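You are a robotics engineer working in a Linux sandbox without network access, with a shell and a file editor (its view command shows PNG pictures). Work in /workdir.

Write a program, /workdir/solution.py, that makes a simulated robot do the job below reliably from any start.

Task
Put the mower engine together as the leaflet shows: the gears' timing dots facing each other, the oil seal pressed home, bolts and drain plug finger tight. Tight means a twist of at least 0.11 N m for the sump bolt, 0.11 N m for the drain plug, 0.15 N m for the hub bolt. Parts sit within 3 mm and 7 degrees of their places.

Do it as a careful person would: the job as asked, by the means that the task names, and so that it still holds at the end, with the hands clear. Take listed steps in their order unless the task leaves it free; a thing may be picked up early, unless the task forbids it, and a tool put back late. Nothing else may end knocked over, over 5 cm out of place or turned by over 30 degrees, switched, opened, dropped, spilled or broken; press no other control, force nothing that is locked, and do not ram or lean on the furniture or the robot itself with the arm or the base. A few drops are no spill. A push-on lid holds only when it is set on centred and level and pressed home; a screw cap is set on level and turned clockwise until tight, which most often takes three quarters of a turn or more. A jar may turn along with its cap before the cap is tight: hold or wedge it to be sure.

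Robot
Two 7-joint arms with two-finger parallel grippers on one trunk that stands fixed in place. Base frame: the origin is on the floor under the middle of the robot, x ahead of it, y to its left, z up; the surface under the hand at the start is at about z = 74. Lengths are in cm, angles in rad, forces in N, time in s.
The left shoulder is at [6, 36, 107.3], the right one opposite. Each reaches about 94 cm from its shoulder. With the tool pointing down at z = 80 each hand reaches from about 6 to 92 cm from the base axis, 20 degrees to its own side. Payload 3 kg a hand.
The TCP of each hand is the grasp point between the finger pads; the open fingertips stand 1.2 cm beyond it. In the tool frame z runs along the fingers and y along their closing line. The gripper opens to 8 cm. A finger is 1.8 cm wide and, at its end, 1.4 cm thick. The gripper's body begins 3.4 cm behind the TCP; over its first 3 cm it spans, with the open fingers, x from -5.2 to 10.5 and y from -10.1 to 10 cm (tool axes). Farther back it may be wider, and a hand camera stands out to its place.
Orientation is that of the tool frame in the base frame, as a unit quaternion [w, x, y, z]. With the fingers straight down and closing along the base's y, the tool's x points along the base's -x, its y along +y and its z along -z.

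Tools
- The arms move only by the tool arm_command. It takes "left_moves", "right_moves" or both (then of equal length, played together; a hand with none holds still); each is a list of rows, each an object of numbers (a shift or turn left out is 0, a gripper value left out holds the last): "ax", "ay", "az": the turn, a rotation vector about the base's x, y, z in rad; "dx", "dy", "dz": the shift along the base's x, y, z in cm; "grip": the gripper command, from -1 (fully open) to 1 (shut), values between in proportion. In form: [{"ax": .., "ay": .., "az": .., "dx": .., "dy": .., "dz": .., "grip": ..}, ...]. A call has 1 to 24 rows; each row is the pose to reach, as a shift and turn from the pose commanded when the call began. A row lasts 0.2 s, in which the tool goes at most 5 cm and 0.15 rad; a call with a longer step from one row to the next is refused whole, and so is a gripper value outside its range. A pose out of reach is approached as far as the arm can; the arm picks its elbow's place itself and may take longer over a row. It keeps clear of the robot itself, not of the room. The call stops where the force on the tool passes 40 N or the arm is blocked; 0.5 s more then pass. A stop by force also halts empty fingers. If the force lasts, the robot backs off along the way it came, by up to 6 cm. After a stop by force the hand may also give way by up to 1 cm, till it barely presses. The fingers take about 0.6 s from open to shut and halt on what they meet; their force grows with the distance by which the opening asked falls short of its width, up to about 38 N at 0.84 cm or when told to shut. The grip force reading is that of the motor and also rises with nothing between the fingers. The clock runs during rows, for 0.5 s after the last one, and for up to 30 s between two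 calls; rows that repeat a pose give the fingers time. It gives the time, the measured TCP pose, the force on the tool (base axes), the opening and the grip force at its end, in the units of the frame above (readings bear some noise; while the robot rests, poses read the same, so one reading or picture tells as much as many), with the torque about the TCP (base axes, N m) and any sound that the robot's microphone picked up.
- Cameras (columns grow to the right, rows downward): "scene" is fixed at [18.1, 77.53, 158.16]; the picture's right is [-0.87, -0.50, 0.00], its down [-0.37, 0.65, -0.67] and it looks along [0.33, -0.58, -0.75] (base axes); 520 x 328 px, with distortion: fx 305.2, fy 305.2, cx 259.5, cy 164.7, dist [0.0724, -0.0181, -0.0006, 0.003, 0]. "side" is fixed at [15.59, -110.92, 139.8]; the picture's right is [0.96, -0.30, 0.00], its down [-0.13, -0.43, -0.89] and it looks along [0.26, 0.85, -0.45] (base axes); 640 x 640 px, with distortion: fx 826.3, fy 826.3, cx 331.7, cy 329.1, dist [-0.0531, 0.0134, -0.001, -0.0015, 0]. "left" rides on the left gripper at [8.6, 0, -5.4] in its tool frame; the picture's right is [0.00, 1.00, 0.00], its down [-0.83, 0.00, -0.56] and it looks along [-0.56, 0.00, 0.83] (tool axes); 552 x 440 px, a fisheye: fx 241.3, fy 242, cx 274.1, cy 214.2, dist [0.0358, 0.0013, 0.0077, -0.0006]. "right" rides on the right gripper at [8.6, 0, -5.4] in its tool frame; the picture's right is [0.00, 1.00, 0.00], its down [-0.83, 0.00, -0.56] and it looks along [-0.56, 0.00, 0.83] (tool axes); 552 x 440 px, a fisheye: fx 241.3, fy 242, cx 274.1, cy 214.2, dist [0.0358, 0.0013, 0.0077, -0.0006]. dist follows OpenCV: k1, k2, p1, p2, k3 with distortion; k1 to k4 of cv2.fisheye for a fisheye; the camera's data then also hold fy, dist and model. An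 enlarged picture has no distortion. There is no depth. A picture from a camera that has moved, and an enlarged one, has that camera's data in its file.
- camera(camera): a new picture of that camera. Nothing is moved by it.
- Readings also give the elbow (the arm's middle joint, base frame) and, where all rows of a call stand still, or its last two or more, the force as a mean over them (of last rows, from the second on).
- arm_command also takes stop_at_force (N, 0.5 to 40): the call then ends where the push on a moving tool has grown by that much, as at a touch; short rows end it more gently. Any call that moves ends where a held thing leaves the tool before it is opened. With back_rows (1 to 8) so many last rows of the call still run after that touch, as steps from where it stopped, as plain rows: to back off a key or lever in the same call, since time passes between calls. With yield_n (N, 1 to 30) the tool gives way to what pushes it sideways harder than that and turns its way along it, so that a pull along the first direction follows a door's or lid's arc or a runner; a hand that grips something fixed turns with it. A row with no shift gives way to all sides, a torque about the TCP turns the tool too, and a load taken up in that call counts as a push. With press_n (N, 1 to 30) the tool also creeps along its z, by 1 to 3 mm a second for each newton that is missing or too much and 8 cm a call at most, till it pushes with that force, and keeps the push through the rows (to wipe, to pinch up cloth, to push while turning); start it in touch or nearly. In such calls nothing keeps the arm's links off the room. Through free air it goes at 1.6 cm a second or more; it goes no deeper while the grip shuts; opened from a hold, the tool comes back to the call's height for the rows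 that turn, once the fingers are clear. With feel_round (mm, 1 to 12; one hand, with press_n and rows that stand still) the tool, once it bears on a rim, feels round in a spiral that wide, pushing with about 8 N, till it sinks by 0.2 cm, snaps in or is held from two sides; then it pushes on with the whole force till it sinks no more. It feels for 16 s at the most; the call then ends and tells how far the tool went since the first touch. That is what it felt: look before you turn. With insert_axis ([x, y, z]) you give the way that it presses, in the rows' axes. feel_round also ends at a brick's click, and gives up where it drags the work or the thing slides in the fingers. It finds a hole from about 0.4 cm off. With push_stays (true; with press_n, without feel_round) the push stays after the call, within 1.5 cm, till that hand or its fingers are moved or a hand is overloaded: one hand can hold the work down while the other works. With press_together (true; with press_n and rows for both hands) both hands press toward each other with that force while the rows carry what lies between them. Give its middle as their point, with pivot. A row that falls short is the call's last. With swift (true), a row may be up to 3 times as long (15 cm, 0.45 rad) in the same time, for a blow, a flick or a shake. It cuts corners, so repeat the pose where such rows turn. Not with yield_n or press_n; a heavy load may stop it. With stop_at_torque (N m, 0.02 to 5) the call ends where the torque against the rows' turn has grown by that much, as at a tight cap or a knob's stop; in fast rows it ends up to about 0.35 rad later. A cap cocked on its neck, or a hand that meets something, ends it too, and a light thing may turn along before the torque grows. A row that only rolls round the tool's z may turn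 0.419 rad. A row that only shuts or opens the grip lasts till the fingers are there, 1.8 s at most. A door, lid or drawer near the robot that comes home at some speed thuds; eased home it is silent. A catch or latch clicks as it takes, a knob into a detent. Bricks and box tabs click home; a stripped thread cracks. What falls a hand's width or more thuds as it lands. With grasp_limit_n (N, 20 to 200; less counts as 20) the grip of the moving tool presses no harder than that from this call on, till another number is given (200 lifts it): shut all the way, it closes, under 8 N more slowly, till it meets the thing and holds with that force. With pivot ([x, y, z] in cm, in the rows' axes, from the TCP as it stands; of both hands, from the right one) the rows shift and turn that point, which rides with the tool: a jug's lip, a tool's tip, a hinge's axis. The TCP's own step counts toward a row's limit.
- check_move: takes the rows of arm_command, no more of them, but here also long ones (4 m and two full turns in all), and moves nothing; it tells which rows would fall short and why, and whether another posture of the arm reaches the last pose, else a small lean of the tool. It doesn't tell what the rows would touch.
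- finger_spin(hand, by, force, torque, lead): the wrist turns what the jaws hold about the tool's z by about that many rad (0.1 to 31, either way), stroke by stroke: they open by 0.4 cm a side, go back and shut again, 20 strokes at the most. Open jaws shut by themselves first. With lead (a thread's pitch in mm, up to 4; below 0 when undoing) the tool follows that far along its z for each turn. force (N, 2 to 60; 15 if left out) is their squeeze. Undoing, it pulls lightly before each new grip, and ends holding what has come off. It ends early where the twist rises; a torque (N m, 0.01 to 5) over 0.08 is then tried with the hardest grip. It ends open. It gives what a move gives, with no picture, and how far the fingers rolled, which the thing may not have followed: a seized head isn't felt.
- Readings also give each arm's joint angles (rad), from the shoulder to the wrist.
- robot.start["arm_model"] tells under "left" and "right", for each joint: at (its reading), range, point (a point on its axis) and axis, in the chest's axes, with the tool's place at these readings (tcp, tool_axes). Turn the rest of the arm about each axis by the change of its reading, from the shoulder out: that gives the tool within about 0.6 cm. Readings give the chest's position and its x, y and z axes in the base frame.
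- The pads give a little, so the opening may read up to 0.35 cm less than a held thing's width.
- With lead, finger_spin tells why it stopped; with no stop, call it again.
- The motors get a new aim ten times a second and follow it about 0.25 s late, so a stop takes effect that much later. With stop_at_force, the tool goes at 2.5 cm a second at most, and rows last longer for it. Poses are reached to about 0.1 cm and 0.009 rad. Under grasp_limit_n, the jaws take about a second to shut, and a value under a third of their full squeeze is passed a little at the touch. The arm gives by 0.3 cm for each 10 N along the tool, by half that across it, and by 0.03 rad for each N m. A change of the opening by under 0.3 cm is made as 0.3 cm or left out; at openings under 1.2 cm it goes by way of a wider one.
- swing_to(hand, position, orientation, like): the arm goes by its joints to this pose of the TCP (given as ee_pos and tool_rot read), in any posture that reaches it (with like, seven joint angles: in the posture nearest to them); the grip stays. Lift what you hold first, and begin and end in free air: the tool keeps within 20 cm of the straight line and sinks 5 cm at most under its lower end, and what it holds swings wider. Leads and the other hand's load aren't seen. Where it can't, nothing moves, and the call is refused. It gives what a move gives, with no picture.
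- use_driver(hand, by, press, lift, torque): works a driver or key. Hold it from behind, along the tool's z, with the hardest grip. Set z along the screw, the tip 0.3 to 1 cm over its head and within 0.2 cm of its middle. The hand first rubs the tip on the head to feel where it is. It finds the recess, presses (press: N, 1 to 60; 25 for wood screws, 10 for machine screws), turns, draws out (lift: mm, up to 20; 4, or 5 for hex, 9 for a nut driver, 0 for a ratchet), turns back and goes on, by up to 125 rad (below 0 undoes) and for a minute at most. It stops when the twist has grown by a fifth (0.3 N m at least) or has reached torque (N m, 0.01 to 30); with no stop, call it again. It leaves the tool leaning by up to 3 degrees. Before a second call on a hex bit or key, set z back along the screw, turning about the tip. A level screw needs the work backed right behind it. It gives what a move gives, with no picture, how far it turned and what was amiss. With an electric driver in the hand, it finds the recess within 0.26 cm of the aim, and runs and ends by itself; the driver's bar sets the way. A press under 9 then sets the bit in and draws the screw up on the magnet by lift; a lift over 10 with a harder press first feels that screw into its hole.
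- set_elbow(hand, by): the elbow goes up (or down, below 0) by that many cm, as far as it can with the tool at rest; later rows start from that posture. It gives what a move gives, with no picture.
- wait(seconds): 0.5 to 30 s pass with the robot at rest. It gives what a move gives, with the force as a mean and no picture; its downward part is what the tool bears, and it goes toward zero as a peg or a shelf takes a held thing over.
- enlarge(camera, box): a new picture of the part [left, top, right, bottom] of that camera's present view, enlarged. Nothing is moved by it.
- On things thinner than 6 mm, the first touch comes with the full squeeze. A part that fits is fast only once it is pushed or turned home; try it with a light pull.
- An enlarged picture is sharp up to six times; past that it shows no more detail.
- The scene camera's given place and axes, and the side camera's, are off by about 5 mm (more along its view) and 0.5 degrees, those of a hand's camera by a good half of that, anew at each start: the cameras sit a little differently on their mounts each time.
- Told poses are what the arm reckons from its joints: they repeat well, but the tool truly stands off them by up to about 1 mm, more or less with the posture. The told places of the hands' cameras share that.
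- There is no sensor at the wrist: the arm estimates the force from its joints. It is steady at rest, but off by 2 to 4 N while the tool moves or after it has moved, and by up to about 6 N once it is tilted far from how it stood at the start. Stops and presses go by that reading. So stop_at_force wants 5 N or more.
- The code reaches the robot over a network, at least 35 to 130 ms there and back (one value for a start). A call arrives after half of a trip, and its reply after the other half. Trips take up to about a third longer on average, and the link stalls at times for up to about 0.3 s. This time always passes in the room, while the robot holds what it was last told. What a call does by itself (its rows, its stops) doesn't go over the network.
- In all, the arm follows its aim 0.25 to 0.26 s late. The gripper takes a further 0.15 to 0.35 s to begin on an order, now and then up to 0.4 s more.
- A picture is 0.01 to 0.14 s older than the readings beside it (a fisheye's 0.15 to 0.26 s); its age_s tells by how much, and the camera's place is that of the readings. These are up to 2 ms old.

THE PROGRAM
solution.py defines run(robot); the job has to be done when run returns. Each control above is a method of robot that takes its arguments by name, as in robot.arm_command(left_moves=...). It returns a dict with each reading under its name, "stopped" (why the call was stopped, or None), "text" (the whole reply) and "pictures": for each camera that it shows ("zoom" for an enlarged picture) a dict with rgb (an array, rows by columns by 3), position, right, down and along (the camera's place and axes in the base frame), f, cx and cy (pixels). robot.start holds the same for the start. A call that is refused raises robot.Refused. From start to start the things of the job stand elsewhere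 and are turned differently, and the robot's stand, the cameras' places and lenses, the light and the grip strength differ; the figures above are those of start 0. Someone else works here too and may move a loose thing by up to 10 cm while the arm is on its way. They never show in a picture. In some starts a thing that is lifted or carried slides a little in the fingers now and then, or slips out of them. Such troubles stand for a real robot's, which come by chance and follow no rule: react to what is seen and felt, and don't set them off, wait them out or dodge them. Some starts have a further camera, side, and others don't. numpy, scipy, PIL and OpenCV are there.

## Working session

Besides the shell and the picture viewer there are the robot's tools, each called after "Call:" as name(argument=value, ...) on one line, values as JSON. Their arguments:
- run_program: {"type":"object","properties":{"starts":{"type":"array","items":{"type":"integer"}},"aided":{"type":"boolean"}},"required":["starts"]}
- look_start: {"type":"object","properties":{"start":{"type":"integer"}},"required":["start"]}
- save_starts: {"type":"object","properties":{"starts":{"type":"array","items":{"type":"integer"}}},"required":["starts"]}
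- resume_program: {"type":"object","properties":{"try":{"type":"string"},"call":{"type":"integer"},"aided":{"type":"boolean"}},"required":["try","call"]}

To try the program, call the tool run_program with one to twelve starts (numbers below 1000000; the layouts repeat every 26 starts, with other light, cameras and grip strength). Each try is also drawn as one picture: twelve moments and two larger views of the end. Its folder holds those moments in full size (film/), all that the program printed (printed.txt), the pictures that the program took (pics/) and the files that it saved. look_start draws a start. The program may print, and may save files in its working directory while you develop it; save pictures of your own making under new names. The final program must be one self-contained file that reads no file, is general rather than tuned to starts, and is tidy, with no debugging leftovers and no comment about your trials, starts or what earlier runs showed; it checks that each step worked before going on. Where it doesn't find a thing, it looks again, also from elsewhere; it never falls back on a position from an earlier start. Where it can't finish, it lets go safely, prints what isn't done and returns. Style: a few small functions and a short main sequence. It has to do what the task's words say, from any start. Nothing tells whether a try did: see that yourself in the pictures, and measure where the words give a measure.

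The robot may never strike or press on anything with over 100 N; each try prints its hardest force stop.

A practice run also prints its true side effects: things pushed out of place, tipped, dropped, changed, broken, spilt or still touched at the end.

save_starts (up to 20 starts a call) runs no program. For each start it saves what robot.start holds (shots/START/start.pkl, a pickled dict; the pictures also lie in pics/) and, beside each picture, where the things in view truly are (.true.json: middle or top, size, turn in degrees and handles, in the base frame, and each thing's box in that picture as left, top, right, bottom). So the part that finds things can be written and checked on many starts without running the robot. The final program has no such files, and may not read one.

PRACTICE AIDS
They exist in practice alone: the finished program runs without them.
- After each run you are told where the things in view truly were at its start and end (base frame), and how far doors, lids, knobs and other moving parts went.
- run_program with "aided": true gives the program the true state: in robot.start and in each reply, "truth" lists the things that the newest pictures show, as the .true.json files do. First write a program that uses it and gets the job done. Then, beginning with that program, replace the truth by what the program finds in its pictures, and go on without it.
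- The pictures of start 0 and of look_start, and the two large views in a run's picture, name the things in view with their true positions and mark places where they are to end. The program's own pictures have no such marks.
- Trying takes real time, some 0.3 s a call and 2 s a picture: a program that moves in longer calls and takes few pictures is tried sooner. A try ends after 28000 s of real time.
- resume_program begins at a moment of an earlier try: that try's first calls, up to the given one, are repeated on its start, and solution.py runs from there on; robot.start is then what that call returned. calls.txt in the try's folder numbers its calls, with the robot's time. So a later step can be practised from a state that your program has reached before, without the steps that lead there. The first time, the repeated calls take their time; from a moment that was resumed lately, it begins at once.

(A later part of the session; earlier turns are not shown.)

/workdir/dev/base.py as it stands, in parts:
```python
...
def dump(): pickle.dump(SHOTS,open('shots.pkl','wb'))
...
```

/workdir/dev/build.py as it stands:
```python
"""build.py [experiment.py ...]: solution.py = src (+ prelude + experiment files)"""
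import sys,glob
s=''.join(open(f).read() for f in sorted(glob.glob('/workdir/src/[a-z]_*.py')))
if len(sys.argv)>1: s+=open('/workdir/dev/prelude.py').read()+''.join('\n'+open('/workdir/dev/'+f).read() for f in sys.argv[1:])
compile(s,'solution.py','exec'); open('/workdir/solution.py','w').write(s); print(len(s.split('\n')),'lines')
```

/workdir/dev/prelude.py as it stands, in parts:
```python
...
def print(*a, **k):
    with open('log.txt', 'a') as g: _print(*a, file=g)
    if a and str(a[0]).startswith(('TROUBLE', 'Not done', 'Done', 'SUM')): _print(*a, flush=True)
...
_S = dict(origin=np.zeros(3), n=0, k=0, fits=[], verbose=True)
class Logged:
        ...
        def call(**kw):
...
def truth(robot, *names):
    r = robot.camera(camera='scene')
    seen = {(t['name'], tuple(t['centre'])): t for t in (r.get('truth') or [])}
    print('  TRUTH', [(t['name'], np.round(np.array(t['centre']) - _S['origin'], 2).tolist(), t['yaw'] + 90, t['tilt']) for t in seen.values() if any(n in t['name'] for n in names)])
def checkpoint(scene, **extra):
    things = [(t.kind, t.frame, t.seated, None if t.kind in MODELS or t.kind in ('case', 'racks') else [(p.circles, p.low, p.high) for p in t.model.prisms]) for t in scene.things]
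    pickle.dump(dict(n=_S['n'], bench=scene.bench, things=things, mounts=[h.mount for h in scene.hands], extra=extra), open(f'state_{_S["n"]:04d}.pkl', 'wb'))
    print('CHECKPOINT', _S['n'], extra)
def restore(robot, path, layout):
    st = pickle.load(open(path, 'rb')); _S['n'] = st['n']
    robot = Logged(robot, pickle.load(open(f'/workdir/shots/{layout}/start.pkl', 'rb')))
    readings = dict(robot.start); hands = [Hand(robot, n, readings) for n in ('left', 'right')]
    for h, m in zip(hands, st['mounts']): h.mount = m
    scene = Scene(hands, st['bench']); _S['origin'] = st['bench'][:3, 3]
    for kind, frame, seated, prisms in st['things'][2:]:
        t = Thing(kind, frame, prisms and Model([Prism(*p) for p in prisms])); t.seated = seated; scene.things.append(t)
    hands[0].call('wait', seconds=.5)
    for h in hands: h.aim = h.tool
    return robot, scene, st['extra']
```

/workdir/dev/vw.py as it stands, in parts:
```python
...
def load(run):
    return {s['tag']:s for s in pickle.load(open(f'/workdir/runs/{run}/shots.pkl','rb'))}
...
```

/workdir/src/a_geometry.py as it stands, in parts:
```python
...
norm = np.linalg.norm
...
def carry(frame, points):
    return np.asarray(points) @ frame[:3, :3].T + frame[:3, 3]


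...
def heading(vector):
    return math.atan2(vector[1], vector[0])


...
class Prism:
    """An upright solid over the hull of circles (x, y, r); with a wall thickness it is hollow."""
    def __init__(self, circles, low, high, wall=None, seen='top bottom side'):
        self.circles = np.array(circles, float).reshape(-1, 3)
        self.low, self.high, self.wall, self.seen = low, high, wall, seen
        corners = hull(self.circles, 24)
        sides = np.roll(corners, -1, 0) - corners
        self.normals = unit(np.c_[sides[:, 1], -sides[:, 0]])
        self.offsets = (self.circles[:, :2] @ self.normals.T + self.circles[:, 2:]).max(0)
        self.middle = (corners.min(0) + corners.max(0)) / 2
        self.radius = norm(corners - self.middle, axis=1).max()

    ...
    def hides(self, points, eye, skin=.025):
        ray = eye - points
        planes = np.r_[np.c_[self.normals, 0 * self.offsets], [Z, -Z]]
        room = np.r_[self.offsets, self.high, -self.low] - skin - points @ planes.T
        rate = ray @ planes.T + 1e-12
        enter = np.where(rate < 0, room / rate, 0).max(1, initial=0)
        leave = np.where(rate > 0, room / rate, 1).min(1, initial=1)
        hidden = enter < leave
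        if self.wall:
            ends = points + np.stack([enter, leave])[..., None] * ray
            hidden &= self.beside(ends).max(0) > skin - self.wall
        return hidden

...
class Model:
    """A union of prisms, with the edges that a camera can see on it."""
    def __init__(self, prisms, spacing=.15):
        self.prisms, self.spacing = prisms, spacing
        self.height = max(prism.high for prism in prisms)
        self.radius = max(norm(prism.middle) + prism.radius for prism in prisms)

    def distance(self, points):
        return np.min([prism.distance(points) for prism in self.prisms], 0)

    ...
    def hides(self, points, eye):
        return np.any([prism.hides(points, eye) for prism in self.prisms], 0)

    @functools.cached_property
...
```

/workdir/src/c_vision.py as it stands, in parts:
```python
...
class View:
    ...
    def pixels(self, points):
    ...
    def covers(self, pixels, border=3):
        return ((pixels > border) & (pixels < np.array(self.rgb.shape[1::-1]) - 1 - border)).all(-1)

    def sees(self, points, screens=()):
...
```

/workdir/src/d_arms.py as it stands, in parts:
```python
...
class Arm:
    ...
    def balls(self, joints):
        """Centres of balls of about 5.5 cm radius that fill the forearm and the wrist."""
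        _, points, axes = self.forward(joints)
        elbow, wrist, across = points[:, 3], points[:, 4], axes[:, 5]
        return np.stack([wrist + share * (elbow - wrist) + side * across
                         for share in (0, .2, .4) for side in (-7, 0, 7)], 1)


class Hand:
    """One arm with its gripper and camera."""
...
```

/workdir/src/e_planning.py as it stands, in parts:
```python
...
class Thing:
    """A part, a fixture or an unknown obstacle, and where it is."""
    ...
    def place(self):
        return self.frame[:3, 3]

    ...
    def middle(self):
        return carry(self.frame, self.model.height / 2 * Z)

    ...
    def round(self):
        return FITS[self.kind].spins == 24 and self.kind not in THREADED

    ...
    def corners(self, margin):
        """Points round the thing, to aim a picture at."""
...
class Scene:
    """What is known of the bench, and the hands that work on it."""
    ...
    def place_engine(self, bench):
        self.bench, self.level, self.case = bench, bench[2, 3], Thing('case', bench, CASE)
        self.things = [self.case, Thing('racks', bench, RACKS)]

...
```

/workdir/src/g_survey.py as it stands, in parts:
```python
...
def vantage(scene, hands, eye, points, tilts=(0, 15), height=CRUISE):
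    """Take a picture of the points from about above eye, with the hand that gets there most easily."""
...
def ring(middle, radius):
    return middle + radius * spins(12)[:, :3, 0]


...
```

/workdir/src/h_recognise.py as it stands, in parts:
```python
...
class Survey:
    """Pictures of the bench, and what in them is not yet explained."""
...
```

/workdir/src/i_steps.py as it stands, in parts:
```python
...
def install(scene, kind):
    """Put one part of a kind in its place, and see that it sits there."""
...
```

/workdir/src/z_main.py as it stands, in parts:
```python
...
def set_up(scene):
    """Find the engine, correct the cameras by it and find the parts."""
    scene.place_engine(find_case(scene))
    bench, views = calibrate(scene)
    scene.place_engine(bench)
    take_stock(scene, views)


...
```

```bash
cd /workdir && python3 - <<'E'
p='src/a_geometry.py'; s=open(p).read()
s=s.replace('''        self.middle = (corners.min(0) + corners.max(0)) / 2
''','''        self.planes = np.r_[np.c_[self.normals, 0 * self.offsets, self.offsets], [(*Z, high), (*-Z, -low)]].T
        self.middle = (corners.min(0) + corners.max(0)) / 2
''')
s=s.replace('''        planes = np.r_[np.c_[self.normals, 0 * self.offsets], [Z, -Z]]
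        room = np.r_[self.offsets, self.high, -self.low] - skin - points @ planes.T
        rate = ray @ planes.T + 1e-12
''','''        room, rate = self.planes[3] - skin - points @ self.planes[:3], ray @ self.planes[:3] + 1e-12
''')
s=s.replace('''        self.radius = max(norm(prism.middle) + prism.radius for prism in prisms)
''','''        self.radius = max(norm(prism.middle) + prism.radius for prism in prisms)
        self.balls = np.array([(*prism.middle, (prism.low + prism.high) / 2,
                                math.hypot(prism.radius, (prism.high - prism.low) / 2)) for prism in prisms])
''')
s=s.replace('''        return np.any([prism.hides(points, eye) for prism in self.prisms], 0)
''','''        hidden = np.zeros(len(points), bool)
        if len(points):
            start = points.mean(0)
            ray, off = eye - start, self.balls[:, :3] - start
            gaps = norm(off - np.outer(np.clip(off @ ray / (ray @ ray), 0, 1), ray), axis=1) - self.balls[:, 3]
            for k in np.flatnonzero(gaps < norm(points - start, axis=1).max()):
                hidden |= self.prisms[k].hides(points, eye)
        return hidden
''')
open(p,'w').write(s)
p='src/c_vision.py'; s=open(p).read()
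s=s.replace('''        return ((pixels > border) & (pixels < np.array(self.rgb.shape[1::-1]) - 1 - border)).all(-1)
''','''        middle = (np.array(self.rgb.shape[1::-1]) - 1) / 2
        return np.logical_and(*(abs(pixels[..., k] - middle[k]) < middle[k] - border for k in (0, 1)))
''')
open(p,'w').write(s)
E
export OMP_NUM_THREADS=1 OPENBLAS_NUM_THREADS=1; timeout 400 dev/r -m cProfile -s cumtime /tmp/b.py 9 2>&1 | grep -v "^$" | head -28 | cut -c1-150
```

```text
9 66s ?camsha1 ?sump b1 ?hub bo1 ?dowel1 ?dowel1 cra -50 cam 0 cov 0 obst []
         26635351 function calls (26620462 primitive calls) in 66.788 seconds
   Ordered by: cumulative time
   ncalls  tottime  percall  cumtime  percall filename:lineno(function)
    389/1    0.004    0.000   66.789   66.789 {built-in method builtins.exec}
        1    0.001    0.001   66.789   66.789 b.py:1(<module>)
        1    0.001    0.001   66.083   66.083 h_recognise.py:184(take_stock)
       15    0.009    0.001   64.408    4.294 h_recognise.py:146(find)
      369    6.492    0.018   29.180    0.079 c_vision.py:133(search)
      142    0.010    0.000   27.996    0.197 f_handling.py:56(locate)
      155    0.313    0.002   26.788    0.173 h_recognise.py:100(sightings)
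    10717    0.315    0.000   25.988    0.002 c_vision.py:112(model_edges)
   116844    2.205    0.000   16.537    0.000 a_geometry.py:185(hides)
    10729    0.785    0.000   14.574    0.001 c_vision.py:41(sees)
      173    0.005    0.000   14.441    0.083 c_vision.py:151(likeliest)
      200    0.271    0.001   13.427    0.067 c_vision.py:158(refine)
    89449   10.179    0.000   12.908    0.000 c_vision.py:22(pixels)
      483    3.715    0.008    9.918    0.021 h_recognise.py:21(gather)
   115075    4.826    0.000    9.766    0.000 a_geometry.py:116(hides)
    10717    0.820    0.000    9.612    0.001 a_geometry.py:207(edges)
   925596    8.068    0.000    8.068    0.000 {method 'reduce' of 'numpy.ufunc' objects}
     4768    0.466    0.000    6.537    0.001 c_vision.py:69(outlined)
      138    0.237    0.002    5.979    0.043 h_recognise.py:128(halo)
    38730    0.385    0.000    5.185    0.000 a_geometry.py:127(outlines)
   369403    1.538    0.000    4.212    0.000 _linalg.py:2623(norm)
   199071    2.173    0.000    3.017    0.000 _index_tricks_impl.py:344(__getitem__)
      240    1.129    0.005    2.556    0.011 c_vision.py:63(likeness)
   263112    0.133    0.000    2.517    0.000 {method 'max' of 'numpy.ndarray' objects}
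```

```bash
cd /workdir && python3 - <<'E'
p='dev/prelude.py'; s=open(p).read()
a=s.index("def checkpoint(")
s=s[:a]+'''def checkpoint(scene, **extra):
    things = [(t.kind, t.frame, t.seated, None if t.kind != 'obstacle' else [(p.circles, p.low, p.high) for p in t.model.prisms]) for t in scene.things]
    pickle.dump(dict(n=_S['n'], bench=scene.bench, bare=scene.bare, things=things, mounts=[h.mount for h in scene.hands], extra=extra), open(f'state_{_S["n"]:04d}.pkl', 'wb'))
    print('CHECKPOINT', _S['n'], extra)
def load_scene(st, hands):
    for h, m in zip(hands, st['mounts']): h.mount = m
    scene = Scene(hands); scene.place_engine(st['bench']); scene.bare = st.get('bare')
    for kind, frame, seated, prisms in st['things'][2:]:
        t = Thing(kind, frame, LEAFLET if kind == 'leaflet' else prisms and Model([Prism(*p, seen='') for p in prisms])); t.seated = seated; scene.things.append(t)
    return scene
def restore(robot, path):
    st = pickle.load(open(path, 'rb')); _S['n'] = st['n']; _S['origin'] = st['bench'][:3, 3]
    robot = Logged(robot, pickle.load(open(os.path.dirname(path) + '/start.pkl', 'rb')))
    readings = dict(robot.start); hands = [Hand(robot, n, readings) for n in ('left', 'right')]
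    scene = load_scene(st, hands)
    hands[0].call('wait', seconds=.5)
    for h in hands: h.aim = h.tool
    return robot, scene
def _arg(a): return f'{a.kind}@{np.round(a.middle - _S["origin"], 1).tolist()}' if isinstance(a, Thing) else a if isinstance(a, str) else f'{a.hand.name} cost {a.cost:.1f} w{a.width}' if isinstance(a, Plan) else f'{a:.2f}' if isinstance(a, float) else ''
def _trace(name, after=None):
    f = globals()[name]
    def g(scene, *a):
        print('>>', name, _S['n'], f't{_S.get("last", {}).get("t", 0):.0f}', *map(_arg, a)); r = f(scene, *a)
        if after: after(scene, r, *a)
        return r
    globals()[name] = g
def _done(scene, r, *a):
    truth(scene.hands[0].robot, '' if not a else (a[0] if isinstance(a[0], str) else a[0].kind).split()[0]) if _S.get('aided') else 0
    checkpoint(scene, after=list(map(_arg, a)))
def _stock(scene, r, *a):
    print('STOCK', [_arg(t) + 'L' * t.lying for t in scene.things[2:] if not t.seated and t.kind != 'obstacle'], sum(t.kind == 'obstacle' for t in scene.things)); checkpoint(scene, after='stock')
_trace('install', _done); _trace('tighten', _done); _trace('press_seal', _done); _trace('take_stock', _stock)
_trace('gauge', lambda scene, r, hand, thing, *a: print(f'GAUGE {thing.kind} {r:.2f} z {thing.place[2]-scene.level:.2f}'))
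_trace('approach', lambda scene, r, *a: r or print('REPLAN'))
for _n in ('pick', 'insert', 'make_way', 'set_down', 'push', 'withdraw'): _trace(_n)
_place = Scene.place_engine
def _p(s, b): _S['origin'] = b[:3, 3]; print('BENCH', b[:3, 3], np.degrees(heading(b[:3, 0]))); _place(s, b)
Scene.place_engine = _p
def _quietly(f):
    def g(*a, **k):
        q = _S.get('quiet'); _S['quiet'] = True
        try: return f(*a, **k)
        finally: _S['quiet'] = q
    return g
Survey.find = _quietly(Survey.find); calibrate = _quietly(calibrate); find_case = _quietly(find_case)
_confirm = Survey.confirm
def _c(s, thing):
    _S['quiet'] = False; r = _confirm(s, thing); _S['quiet'] = True; print('CONFIRM', _arg(thing), r, [round(e[0], 2) for e in s.log if e[1] is thing]); return r
Survey.confirm = _c
_run = run
def begin(robot):
    pickle.dump({k: v for k, v in robot.start.items()} | {'pictures': {k: v for k, v in robot.start['pictures'].items() if k in ('left', 'right')}}, open('start.pkl', 'wb'))
    _S['aided'] = bool(robot.start.get('truth'))
    return Logged(robot)
def run(robot):
    try: _run(begin(robot))
    except Exception: print('TROUBLE crash', traceback.format_exc()[-700:])
    print('SUM', f't{_S["last"]["t"]:.0f}', _S['n'], 'calls', [l.strip()[9:] for l in open('log.txt') if l.startswith('Trouble')])
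'''
open(p,'w').write(s)
E
cat > dev/y2.py <<'E'
def run(robot):
    robot = begin(robot); readings = dict(robot.start)
    scene = Scene([Hand(robot, name, readings) for name in ('left', 'right')])
    try:
        set_up(scene)
        install(scene, 'pulley'); install(scene, 'hub')
        try: install(scene, 'hub bolt')
        except Trouble as e: print('TROUBLE', e); checkpoint(scene)
        top = carry(scene.bench, (0, 0, 19.5))
        if not any(h.load for h in scene.hands):
            for aside, tilt in (((-12, 0, 0), -10), ((0, 10, 0), 0), ((0, -10, 0), 0)):
                vantage(scene, scene.hands, top + aside, ring(top, 3), [tilt], 26)
    except Exception: print('TROUBLE crash', traceback.format_exc()[-900:])
E
python3 dev/build.py y2.py
```

```text
1895 lines
```

Call:
run_program(starts=[2,9,4], aided=true)

```text
start 2: the program ran to its end; ended at 232 s after 104 calls; force stops 0; side effects: none; picture: runs/036_start2/film.png
truly, at the start (base frame, cm): crank gear middle [77.2, 36.3, 75.1], turned -41.0 degrees; camshaft middle [67.0, 34.6, 78.0], turned 89.0 degrees; governor gear middle [43.3, 15.1, 75.1], turned 91.0 degrees; governor spool middle [76.8, 7.2, 74.7], turned 136.0 degrees; oil strainer middle [61.8, -38.6, 75.5], turned -74.0 degrees; thrust washer middle [44.5, -13.5, 75.5], turned -90.0 degrees; dowel pin middle [41.8, 0.2, 75.2], turned -157.0 degrees; dowel pin middle [60.1, -32.8, 75.2], turned 67.0 degrees; sump gasket middle [66.1, -18.8, 75.3], turned -90.0 degrees; sump cover middle [50.3, 33.7, 76.6], turned -99.0 degrees; drive pulley middle [78.5, 53.5, 74.9], turned -170.0 degrees; drive hub middle [66.9, 25.8, 75.6], turned -176.0 degrees; oil seal middle [71.8, 16.8, 74.4], turned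 -129.0 degrees; sump bolt middle [53.5, -5.2, 74.6], turned -175.0 degrees; sump bolt middle [73.6, 13.4, 75.0], turned -63.0 degrees; sump bolt middle [50.2, -9.7, 74.6], turned 120.0 degrees
truly, at the end (base frame, cm): crank gear middle [77.2, 36.3, 75.1], turned -42.0 degrees; camshaft middle [67.0, 34.6, 78.0], turned 89.0 degrees; governor gear middle [43.3, 15.1, 75.1], turned 91.0 degrees; governor spool middle [76.8, 7.2, 74.7], turned 136.0 degrees; oil strainer middle [61.8, -38.6, 75.5], turned -74.0 degrees; thrust washer middle [44.5, -13.5, 75.5], turned -90.0 degrees; dowel pin middle [41.8, 0.2, 75.2], turned -157.0 degrees; dowel pin middle [60.1, -32.8, 75.2], turned 67.0 degrees; sump gasket middle [66.1, -18.8, 75.3], turned -90.0 degrees; sump cover middle [50.3, 33.7, 76.6], turned -99.0 degrees; drive pulley middle [78.5, 33.8, 76.2], turned 132.0 degrees; drive hub middle [66.9, 25.8, 75.6], turned -176.0 degrees; oil seal middle [71.8, 16.8, 74.4], turned -129.0 degrees; sump bolt middle [53.5, -5.2, 74.6], turned -175.0 degrees; sump bolt middle [73.6, 13.4, 75.0], turned -63.0 degrees; sump bolt middle [50.2, -9.7, 74.6], turned 120.0 degrees
TROUBLE crash S['n'], f't{_S.get("last", {}).get("t", 0):.0f}', *map(_arg, a)); r = f(scene, *a)
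                                                                                             ~^^^^^^^^^^^
  File "solution.py", line 1651, in install
    insert(scene, thing, plan, grasp)
    ~~~~~~^^^^^^^^^^^^^^^^^^^^^^^^^^^
  File "solution.py", line 1845, in g
    print('>>', name, _S['n'], f't{_S.get("last", {}).get("t", 0):.0f}', *map(_arg, a)); r = f(scene, *a)
                                                                                             ~^^^^^^^^^^^
  File "solution.py", line 1596, in insert
    ferry(scene, hand, thing, grasp, raised(goal, depth + .8), plan.seat_joints)
    ~~~~~^^^^^^^^^^^^^^^^^^^^^^^^^^^^^^^^^^^^^^^^^^^^^^^^^^^^^^^^^^^^^^^^^^^^^^^
  File "solution.py", line 1144, in ferry
    raise Trouble(f'the {thing.kind} slipped out')
<run_path>.Trouble: the pulley slipped out

start 9: the program ran to its end; ended at 224 s after 105 calls; force stops 0; side effects: none; picture: runs/036_start9/film.png
truly, at the start (base frame, cm): crank gear middle [76.4, 39.9, 75.1], turned -28.0 degrees; camshaft middle [45.6, 11.5, 78.0], turned 26.0 degrees; governor gear middle [88.4, 55.4, 75.1], turned 53.0 degrees; governor spool middle [75.4, 9.9, 74.7], turned -174.0 degrees; oil strainer middle [55.8, -34.6, 75.5], turned -9.0 degrees; thrust washer middle [44.5, -13.5, 75.5], turned -90.0 degrees; dowel pin middle [80.3, -13.8, 75.2], turned -68.0 degrees; dowel pin middle [58.8, -38.7, 75.2], turned -153.0 degrees; sump gasket middle [66.1, -18.8, 75.3], turned -90.0 degrees; sump cover middle [50.3, 43.3, 76.6], turned 111.0 degrees; drive pulley middle [62.0, 26.3, 74.9], turned -58.0 degrees; drive hub middle [72.2, 1.5, 75.6], turned -152.0 degrees; oil seal middle [70.2, 16.8, 74.4], turned 89.0 degrees; sump bolt middle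 [44.9, -2.3, 74.6], turned 176.0 degrees; sump bolt middle [48.9, -34.2, 74.6], turned 174.0 degrees; sump bolt middle [63.4, -31.2, 75.2], turned -91.0 degrees
truly, at the end (base frame, cm): crank gear middle [76.4, 39.9, 75.1], turned -28.0 degrees; camshaft middle [45.6, 11.5, 78.0], turned 26.0 degrees; governor gear middle [88.4, 55.4, 75.1], turned 53.0 degrees; governor spool middle [75.4, 9.9, 74.7], turned -174.0 degrees; oil strainer middle [55.8, -34.6, 75.5], turned -9.0 degrees; thrust washer middle [44.5, -13.5, 75.5], turned -90.0 degrees; dowel pin middle [80.3, -13.8, 75.2], turned -68.0 degrees; dowel pin middle [58.8, -38.7, 75.2], turned -153.0 degrees; sump gasket middle [66.1, -18.8, 75.3], turned -90.0 degrees; sump cover middle [50.3, 43.3, 76.6], turned 111.0 degrees; drive pulley middle [58.0, 7.8, 88.8], turned -43.0 degrees; drive hub middle [72.2, 1.5, 75.6], turned -152.0 degrees; oil seal middle [70.2, 16.8, 74.4], turned 89.0 degrees; sump bolt middle [44.9, -2.3, 74.6], turned 176.0 degrees; sump bolt middle [48.9, -34.2, 74.6], turned 174.0 degrees; sump bolt middle [63.4, -31.2, 75.2], turned -91.0 degrees
TROUBLE crash , in g
    print('>>', name, _S['n'], f't{_S.get("last", {}).get("t", 0):.0f}', *map(_arg, a)); r = f(scene, *a)
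                                                                                             ~^^^^^^^^^^^
  File "solution.py", line 1656, in install
    above = gauge(scene, hand, thing, drop + 1.5)
  File "solution.py", line 1845, in g
    print('>>', name, _S['n'], f't{_S.get("last", {}).get("t", 0):.0f}', *map(_arg, a)); r = f(scene, *a)
                                                                                             ~^^^^^^^^^^^
  File "solution.py", line 1617, in gauge
    views = [view.reddened() if thing.kind == 'gasket' else view for view in views[thing.model.radius < 3:]]
                                                                             ~~~~~^^^^^^^^^^^^^^^^^^^^^^^^^
TypeError: slice indices must be integers or None or have an __index__ method

start 4: the program ran to its end; ended at 211 s after 101 calls; force stops 0; side effects: none; picture: runs/036_start4/film.png
truly, at the start (base frame, cm): crank gear middle [51.7, 44.7, 75.1], turned 78.0 degrees; camshaft middle [72.6, 33.1, 78.0], turned -28.0 degrees; governor gear middle [33.3, 17.6, 75.1], turned 79.0 degrees; governor spool middle [40.0, 9.3, 74.7], turned -10.0 degrees; oil strainer middle [28.6, -17.6, 75.5], turned 60.0 degrees; thrust washer middle [29.5, -28.5, 75.5], turned -90.0 degrees; dowel pin middle [33.7, -18.7, 75.2], turned 170.0 degrees; dowel pin middle [37.3, -15.5, 75.8], turned -116.0 degrees; sump gasket middle [51.1, -33.8, 75.3], turned -90.0 degrees; sump cover middle [34.3, 31.9, 76.6], turned -8.0 degrees; drive pulley middle [64.6, 20.1, 74.9], turned 157.0 degrees; drive hub middle [30.4, 2.2, 75.6], turned -145.0 degrees; oil seal middle [58.9, -20.6, 74.4], turned 91.0 degrees; sump bolt middle [34.4, -24.1, 74.6], turned -105.0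 degrees; sump bolt middle [32.6, -46.5, 74.6], turned -157.0 degrees; sump bolt middle [52.9, -16.7, 74.6], turned 108.0 degrees
truly, at the end (base frame, cm): crank gear middle [51.7, 44.7, 75.1], turned 78.0 degrees; camshaft middle [72.6, 33.1, 78.0], turned -28.0 degrees; governor gear middle [33.3, 17.6, 75.1], turned 79.0 degrees; governor spool middle [40.0, 9.3, 74.7], turned -10.0 degrees; oil strainer middle [28.6, -17.6, 75.5], turned 60.0 degrees; thrust washer middle [29.5, -28.5, 75.5], turned -90.0 degrees; dowel pin middle [33.7, -18.7, 75.2], turned 170.0 degrees; dowel pin middle [37.3, -15.5, 75.8], turned -116.0 degrees; sump gasket middle [51.1, -33.8, 75.3], turned -90.0 degrees; sump cover middle [34.3, 31.9, 76.6], turned -8.0 degrees; drive pulley middle [43.0, -7.2, 88.8], turned -113.0 degrees; drive hub middle [30.4, 2.2, 75.6], turned -145.0 degrees; oil seal middle [58.9, -20.6, 74.4], turned 91.0 degrees; sump bolt middle [34.4, -24.1, 74.6], turned -105.0 degrees; sump bolt middle [32.6, -46.5, 74.6], turned -157.0 degrees; sump bolt middle [52.9, -16.7, 74.6], turned 108.0 degrees
TROUBLE crash , in g
    print('>>', name, _S['n'], f't{_S.get("last", {}).get("t", 0):.0f}', *map(_arg, a)); r = f(scene, *a)
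                                                                                             ~^^^^^^^^^^^
  File "solution.py", line 1656, in install
    above = gauge(scene, hand, thing, drop + 1.5)
  File "solution.py", line 1845, in g
    print('>>', name, _S['n'], f't{_S.get("last", {}).get("t", 0):.0f}', *map(_arg, a)); r = f(scene, *a)
                                                                                             ~^^^^^^^^^^^
  File "solution.py", line 1617, in gauge
    views = [view.reddened() if thing.kind == 'gasket' else view for view in views[thing.model.radius < 3:]]
                                                                             ~~~~~^^^^^^^^^^^^^^^^^^^^^^^^^
TypeError: slice indices must be integers or None or have an __index__ method
```

```bash
cd /workdir && cat dev/log.sh; grep -E "CONFIRM|STOCK|BENCH" runs/036_start2/log.txt | cut -c1-700; sed -n '/>> install/,$p' runs/036_start2/log.txt | cut -c1-250 | head -50
```

```text
#!/bin/bash
# log.sh RUN [regex] : compact log
sed -E 's/ M\[[^]]*\]//; s/ q \[[^]]*\]//; s/(the commanded pose|\(the readings are from).*//; s/, 0\.0, 0\.0, 0\.0\]/]/; s/-0\.0([],])/0.0\1/g; s/, 0\.0, 0\.0, 0\.0\]/]/; s/the force on the tool changed by as much as was asked/TOUCH/; s/stop_at_force/saf/' $(ls /workdir/runs/$1/log.txt 2>/dev/null || ls /workdir/runs/$1*/log.txt /workdir/runs/$1*/printed.txt 2>/dev/null | head -1) | grep -E "${2:-.}" | cut -c1-${3:-250}
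BENCH [58.13   7.872 73.901] -0.46839930533514507
BENCH [57.938  7.905 73.974] 0.18320053178742404
CONFIRM camshaft@[9.0, 26.7, 4.0] True [np.float64(0.47)]
CONFIRM hub@[8.9, 17.9, 1.6] True [np.float64(0.56)]
CONFIRM seal@[13.8, 9.0, 0.5] True [np.float64(0.57)]
CONFIRM sump bolt@[-4.5, -13.1, 0.7] True [np.float64(0.56)]
CONFIRM sump bolt@[-9.9, -10.6, 0.7] True [np.float64(0.54)]
CONFIRM sump bolt@[-7.9, -17.6, 0.7] True [np.float64(0.47)]
CONFIRM sump bolt@[15.5, 5.4, 0.7] True [np.float64(0.44)]
CONFIRM hub bolt@[-15.4, -14.2, 0.9] True [np.float64(0.52)]
CONFIRM dowel@[-16.3, -7.7, 1.1] True [np.float64(0.58)]
STOCK ['leaflet@[26.5, -1.4, 13.0]', 'gasket@[9.8, -28.9, 1.3]', 'cover@[-6.5, 23.4, 2.9]', 'camshaft@[9.0, 26.7, 4.0]', 'hub@[8.9, 17.9, 1.6]', 'pulley@[20.5, 45.6, 0.8]', 'washer@[-13.4, -21.4, 1.6]', 'crank gear@[19.1, 28.4, 1.1]', 'seal@[13.8, 9.0, 0.5]', 'governor gear@[-14.7, 7.2, 1.1]', 'drain plug@[-5.8, -37.3, 4.6]', 'strainer@[4.1, -46.4, 1.6]', 'spool@[18.8, -0.5, 0.7]', 'sump bolt@[-4.5, -13.1, 0.7]L', 'sump bolt@[-9.9, -10.6, 0.7]L', 'sump bolt@[-7.9, -17.6, 0.7]L', 'sump bolt@[15.5, 5.4, 0.7]L', 'hub bolt@[-15.4, -14.2, 0.9]L', 'dowel@[2.2, -40.6, 1.2]', 'dowel@[-16.3, -7.7, 1.1]'] 3
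>> install 90 t0 pulley
>> approach 90 t0 pulley@[20.5, 45.6, 0.8] left cost 1.3 w4.8
   91 t207 arm_c l 6x[0.0, 0.0, 7.03, 0.0, 0.0, 0.0]  -> [-23.49, -11.76, 34.18] side 30 tilt 0.2 F[-1.0, 0.4, -0.3] M[0.14, -0.03, -0.26] o8.0 g0.2
   92 t212 swing l   -> [20.66, 45.49, 34.2] side -105 tilt 0.1 F[1.0, -0.3, 0.1] M[0.04, 0.12, -0.19] o8.0 g0.0 dq 0.02 q [-0.229, 0.702, -0.012, 1.011, 0.01, 1.429, 1.072]
   93 t213 arm_c l 2x[0.0, 0.0, 0.0, 0.0, 0.0, 0.0] g8.0  -> [20.65, 45.57, 34.18] side -105 tilt 0.1 F[0.7, 0.1, 0.0] M[0.0, 0.06, -0.23] o8.0 g0.1
   94 t215 arm_c l 8x[0.0, 0.0, -21.29, 0.0, 0.0, 0.0]  -> [20.64, 45.56, 12.88] side -105 tilt 0.1 F[0.0, 0.7, 0.1] M[-0.25, 0.29, 0.06] o8.0 g0.1
  fit_0095_029_pulley share 0.94 at [20.478 45.709 -0.062] yaw 0.0 axis [0. 0. 1.] moved [-0.037 -0.083  0.032] turned [0. 0. 0.]
   96 t216 arm_c l 3x[-0.06, 0.12, -1.71, 0.0, 0.0, 0.0]  -> [20.58, 45.65, 11.15] side -105 tilt 0.1 F[0.1, 0.4, 0.7] M[0.05, 0.0, -0.17] o8.0 g0.1
   97 t220 arm_c l 8x[0.0, 0.0, -5.76, 0.0, 0.0, 0.0] {'stop_at_force': 10.0} -> [20.63, 45.69, 5.38] side -105 tilt 0.1 F[-0.6, 0.2, 0.3] M[0.08, 0.29, -0.06] o8.0 g0.0
  fit_0098_030_pulley share 0.93 at [20.468 45.695 -0.02 ] yaw 0.0 axis [0. 0. 1.] moved [-0.01  -0.014  0.042] turned [0. 0. 0.]
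>> pick 98 t0 pulley@[20.5, 45.7, 0.9] left cost 1.3 w4.8
   99 t221 arm_c l 2x[0.0, 0.0, 0.0, 0.0, 0.0, 0.0] g5.7  -> [20.63, 45.69, 5.39] side -105 tilt 0.1 F[-0.6, 0.3, 0.3] M[0.06, 0.3, -0.05] o5.69 g0.0
   100 t224 arm_c l 9x[-0.0, -0.01, -3.46, 0.0, 0.0, 0.0] {'stop_at_force': 10.0} -> [20.58, 45.65, 1.9] side -105 tilt 0.1 F[-0.2, 0.6, 1.0] M[0.03, 0.23, -0.08] o5.69 g0.1
   101 t226 arm_c l 2x[0.0, 0.0, 0.0, 0.0, 0.0, 0.0] g0.0 {'grasp_limit_n': 200} -> [20.57, 45.65, 1.91] side -105 tilt 0.1 F[-0.1, 0.7, 1.0] M[0.01, 0.24, -0.09] o4.7 g41.9
>> insert 101 t226 pulley@[20.5, 45.7, 0.9] left cost 1.3 w4.8 
   102 t228 arm_c l 8x[0.0, 0.0, 5.81, 0.0, 0.0, 0.0]  -> [20.58, 45.66, 7.72] side -105 tilt 0.1 F[0.9, -0.1, -0.5] M[-0.15, 0.14, -0.01] o4.7 g41.8
   103 t230 swing l   -> [20.85, 36.56, 7.78] side -130 tilt 0.2 F[-0.7, 0.1, -1.1] M[-0.14, 0.08, -0.14] o4.7 g41.9 dq 0.01 q [-0.103, 0.89, -0.017, 1.377, 0.021, 0.874, 0.752]
   104 t232 swing l   -> [19.32, 27.6, 7.77] side -155 tilt 0.1 F[-0.6, -0.8, 1.3] M[-0.05, 0.21, -0.08] o0.5 g0.0 dq 0.01 q [0.017, 0.824, -0.012, 1.501, 0.012, 0.815, 0.44] stopped (left hand): the held thing left the tool; the commanded pose is no
TROUBLE crash S['n'], f't{_S.get("last", {}).get("t", 0):.0f}', *map(_arg, a)); r = f(scene, *a)
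                                                                                             ~^^^^^^^^^^^
  File "solution.py", line 1651, in install
    insert(scene, thing, plan, grasp)
    ~~~~~~^^^^^^^^^^^^^^^^^^^^^^^^^^^
  File "solution.py", line 1845, in g
    print('>>', name, _S['n'], f't{_S.get("last", {}).get("t", 0):.0f}', *map(_arg, a)); r = f(scene, *a)
                                                                                             ~^^^^^^^^^^^
  File "solution.py", line 1596, in insert
    ferry(scene, hand, thing, grasp, raised(goal, depth + .8), plan.seat_joints)
    ~~~~~^^^^^^^^^^^^^^^^^^^^^^^^^^^^^^^^^^^^^^^^^^^^^^^^^^^^^^^^^^^^^^^^^^^^^^^
  File "solution.py", line 1144, in ferry
    raise Trouble(f'the {thing.kind} slipped out')
<run_path>.Trouble: the pulley slipped out
```

```bash
cd /workdir && sed -i 's/for view in views\[thing.model.radius < 3:\]\]/for view in views[int(thing.model.radius < 3):]]/' src/i_steps.py && sed -i "s/traceback.format_exc()\[-[0-9]*:\]/_tb()/" dev/y2.py dev/prelude.py && cat >> dev/prelude.py <<'E'
def _tb():
    t, e, tb = sys.exc_info()
    return f'{t.__name__}: {e} @ ' + ' < '.join(f'{f.name}:{f.lineno}' for f in traceback.extract_tb(tb)[::-1] if f.name != 'g')[:300]
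E
python3 dev/build.py y2.py; grep -E "CONFIRM|Trouble" runs/036_start[49]/log.txt | cut -c1-120 | grep -v True; sed -n '/>> insert/,$p' runs/036_start9/log.txt | sed -E 's/ M\[[^]]*\]//; s/ q \[[^]]*\]//' | cut -c1-200 | head -22
```

```text
1898 lines
runs/036_start4/log.txt:CONFIRM dowel@[-21.0, 20.7, 0.5] False [np.float64(0.45)]
>> insert 91 t206 pulley@[4.0, 18.5, 0.9] left cost 1.2 w4.8 
   92 t209 arm_c l 12x[0.0, 0.0, 9.87, 0.0, 0.0, 0.0]  -> [3.88, 18.4, 11.73] side 90 tilt 0.2 F[-0.9, -0.7, 0.1] o4.75 g27.5
   93 t210 swing l   -> [4.05, 12.13, 15.6] side 95 tilt 0.4 F[-0.7, -0.8, -2.1] o4.75 g27.0 dq 0.03
   94 t211 swing l   -> [2.75, 5.8, 21.86] side 100 tilt 0.2 F[-0.6, 0.0, -0.7] o4.75 g26.9 dq 0.06
   95 t212 swing l   -> [-0.03, -0.1, 21.8] side 105 tilt 0.1 F[1.5, 0.3, -0.7] o4.75 g27.8 dq 0.00
   96 t213 arm_c l 4x[0.0, 0.0, -1.01, 0.0, 0.0, 0.0] {'stop_at_force': 10.0} -> [-0.02, -0.07, 20.81] side 105 tilt 0.1 F[-0.7, -1.5, 1.0] o4.75 g27.2
  fit_0097_021_pulley share 0.95 at [ 0.085 -0.024 18.957] yaw 15.1 axis [-0.002  0.001  1.   ] moved [-0.009 -0.02   0.026] turned [0. 0. 0.]
  fit_0097_022_pulley share 0.96 at [ 0.087 -0.012 18.963] yaw 15.1 axis [-0.005 -0.003  1.   ] moved [-0.008 -0.008  0.031] turned [ 0.209 -0.204  0.   ]
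  fit_0099_023_case share 0.86 at [ 0.003  0.074 -0.063] yaw 0.1 axis [0. 0. 1.] moved [0.003 0.074 0.057] turned [0. 0. 0.]
   100 t215 arm_c l 4x[-0.04, 0.07, -0.5, 0.0, 0.0, -0.0]  -> [-0.06, 0.02, 20.33] side 105 tilt 0.1 F[1.4, -2.3, 1.1] o4.75 g26.9
   101 t220 arm_c l 21x[0.0, 0.0, -4.65, -0.0, -0.0, -0.0] {'stop_at_force': 10} -> [-0.1, -0.03, 15.72] side 105 tilt 0.1 F[-0.3, -1.0, 0.9] o4.75 g27.1
   102 t221 arm_c l 2x[0.0, 0.0, 0.0, 0.0, 0.0, 0.0] g5.6  -> [-0.09, -0.03, 15.72] side 105 tilt 0.1 F[0.3, -0.5, 1.3] o5.65 g0.1
   103 t223 arm_c l 8x[0.01, -0.06, 2.54, -0.0, -0.0, -0.0]  -> [-0.07, -0.0, 18.19] side 105 tilt 0.1 F[-0.4, -1.4, -0.1] o5.65 g0.0
>> gauge 103 t223  pulley@[0.0, 0.0, 14.8] 1.50
  fit_0105_024_case share 0.87 at [-0.033  0.079 -0.033] yaw 0.1 axis [0. 0. 1.] moved [ 0.047 -0.001 -0.033] turned [0. 0. 0.]
TROUBLE crash , in g
    print('>>', name, _S['n'], f't{_S.get("last", {}).get("t", 0):.0f}', *map(_arg, a)); r = f(scene, *a)
                                                                                             ~^^^^^^^^^^^
  File "solution.py", line 1656, in install
    above = gauge(scene, hand, thing, drop + 1.5)
  File "solution.py", line 1845, in g
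    print('>>', name, _S['n'], f't{_S.get("last", {}).get("t", 0):.0f}', *map(_arg, a)); r = f(scene, *a)
```

Call:
run_program(starts=[9,4], aided=true)

```text
start 9: the program ran to its end; ended at 354 s after 193 calls; force stops 0; side effects: none; picture: runs/037_start9/film.png
truly, at the start (base frame, cm): crank gear middle [76.4, 39.9, 75.1], turned -28.0 degrees; camshaft middle [45.6, 11.5, 78.0], turned 26.0 degrees; governor gear middle [88.4, 55.4, 75.1], turned 53.0 degrees; governor spool middle [75.4, 9.9, 74.7], turned -174.0 degrees; oil strainer middle [55.8, -34.6, 75.5], turned -9.0 degrees; thrust washer middle [44.5, -13.5, 75.5], turned -90.0 degrees; dowel pin middle [80.3, -13.8, 75.2], turned -68.0 degrees; dowel pin middle [58.8, -38.7, 75.2], turned -153.0 degrees; sump gasket middle [66.1, -18.8, 75.3], turned -90.0 degrees; sump cover middle [50.3, 43.3, 76.6], turned 111.0 degrees; drive pulley middle [62.0, 26.3, 74.9], turned -58.0 degrees; drive hub middle [72.2, 1.5, 75.6], turned -152.0 degrees; oil seal middle [70.2, 16.8, 74.4], turned 89.0 degrees; sump bolt middle [44.9, -2.3, 74.6], turned 176.0 degrees; sump bolt middle [48.9, -34.2, 74.6], turned 174.0 degrees; sump bolt middle [63.4, -31.2, 75.2], turned -91.0 degrees
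truly, at the end (base frame, cm): crank gear middle [76.4, 39.9, 75.1], turned -28.0 degrees; camshaft middle [45.6, 11.5, 78.0], turned 26.0 degrees; governor gear middle [88.4, 55.4, 75.1], turned 53.0 degrees; governor spool middle [75.4, 9.9, 74.7], turned -174.0 degrees; oil strainer middle [55.8, -34.6, 75.5], turned -9.0 degrees; thrust washer middle [44.5, -13.5, 75.5], turned -90.0 degrees; dowel pin middle [80.3, -13.8, 75.2], turned -68.0 degrees; dowel pin middle [58.8, -38.7, 75.2], turned -153.0 degrees; sump gasket middle [66.1, -18.8, 75.3], turned -90.0 degrees; sump cover middle [50.3, 43.3, 76.6], turned 111.0 degrees; drive pulley middle [58.0, 7.8, 88.8], turned -43.0 degrees; drive hub middle [58.0, 7.8, 91.3], turned -47.0 degrees; oil seal middle [70.2, 16.8, 74.4], turned 89.0 degrees; sump bolt middle [44.9, -2.3, 74.6], turned 176.0 degrees; sump bolt middle [48.9, -34.2, 74.6], turned 174.0 degrees; sump bolt middle [63.4, -31.2, 75.2], turned -91.0 degrees

start 4: the program ran to its end; ended at 301 s after 170 calls; force stops 0; side effects: none; picture: runs/037_start4/film.png
truly, at the start (base frame, cm): crank gear middle [51.7, 44.7, 75.1], turned 78.0 degrees; camshaft middle [72.6, 33.1, 78.0], turned -28.0 degrees; governor gear middle [33.3, 17.6, 75.1], turned 79.0 degrees; governor spool middle [40.0, 9.3, 74.7], turned -10.0 degrees; oil strainer middle [28.6, -17.6, 75.5], turned 60.0 degrees; thrust washer middle [29.5, -28.5, 75.5], turned -90.0 degrees; dowel pin middle [33.7, -18.7, 75.2], turned 170.0 degrees; dowel pin middle [37.3, -15.5, 75.8], turned -116.0 degrees; sump gasket middle [51.1, -33.8, 75.3], turned -90.0 degrees; sump cover middle [34.3, 31.9, 76.6], turned -8.0 degrees; drive pulley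 middle [64.6, 20.1, 74.9], turned 157.0 degrees; drive hub middle [30.4, 2.2, 75.6], turned -145.0 degrees; oil seal middle [58.9, -20.6, 74.4], turned 91.0 degrees; sump bolt middle [34.4, -24.1, 74.6], turned -105.0 degrees; sump bolt middle [32.6, -46.5, 74.6], turned -157.0 degrees; sump bolt middle [52.9, -16.7, 74.6], turned 108.0 degrees
truly, at the end (base frame, cm): crank gear middle [51.7, 44.7, 75.1], turned 78.0 degrees; camshaft middle [72.6, 33.1, 78.0], turned -28.0 degrees; governor gear middle [33.3, 17.6, 75.1], turned 79.0 degrees; governor spool middle [40.0, 9.3, 74.7], turned -10.0 degrees; oil strainer middle [28.6, -17.6, 75.5], turned 60.0 degrees; thrust washer middle [29.5, -28.5, 75.5], turned -90.0 degrees; dowel pin middle [33.7, -18.7, 75.2], turned 170.0 degrees; dowel pin middle [37.3, -15.5, 75.8], turned -116.0 degrees; sump gasket middle [51.1, -33.8, 75.3], turned -90.0 degrees; sump cover middle [34.3, 31.9, 76.6], turned -8.0 degrees; drive pulley middle [43.0, -7.2, 88.8], turned -113.0 degrees; drive hub middle [43.0, -7.2, 91.3], turned 80.0 degrees; oil seal middle [58.9, -20.6, 74.4], turned 91.0 degrees; sump bolt middle [34.4, -24.1, 74.6], turned -105.0 degrees; sump bolt middle [32.6, -46.5, 74.6], turned -157.0 degrees; sump bolt middle [52.9, -16.7, 74.6], turned 108.0 degrees
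```

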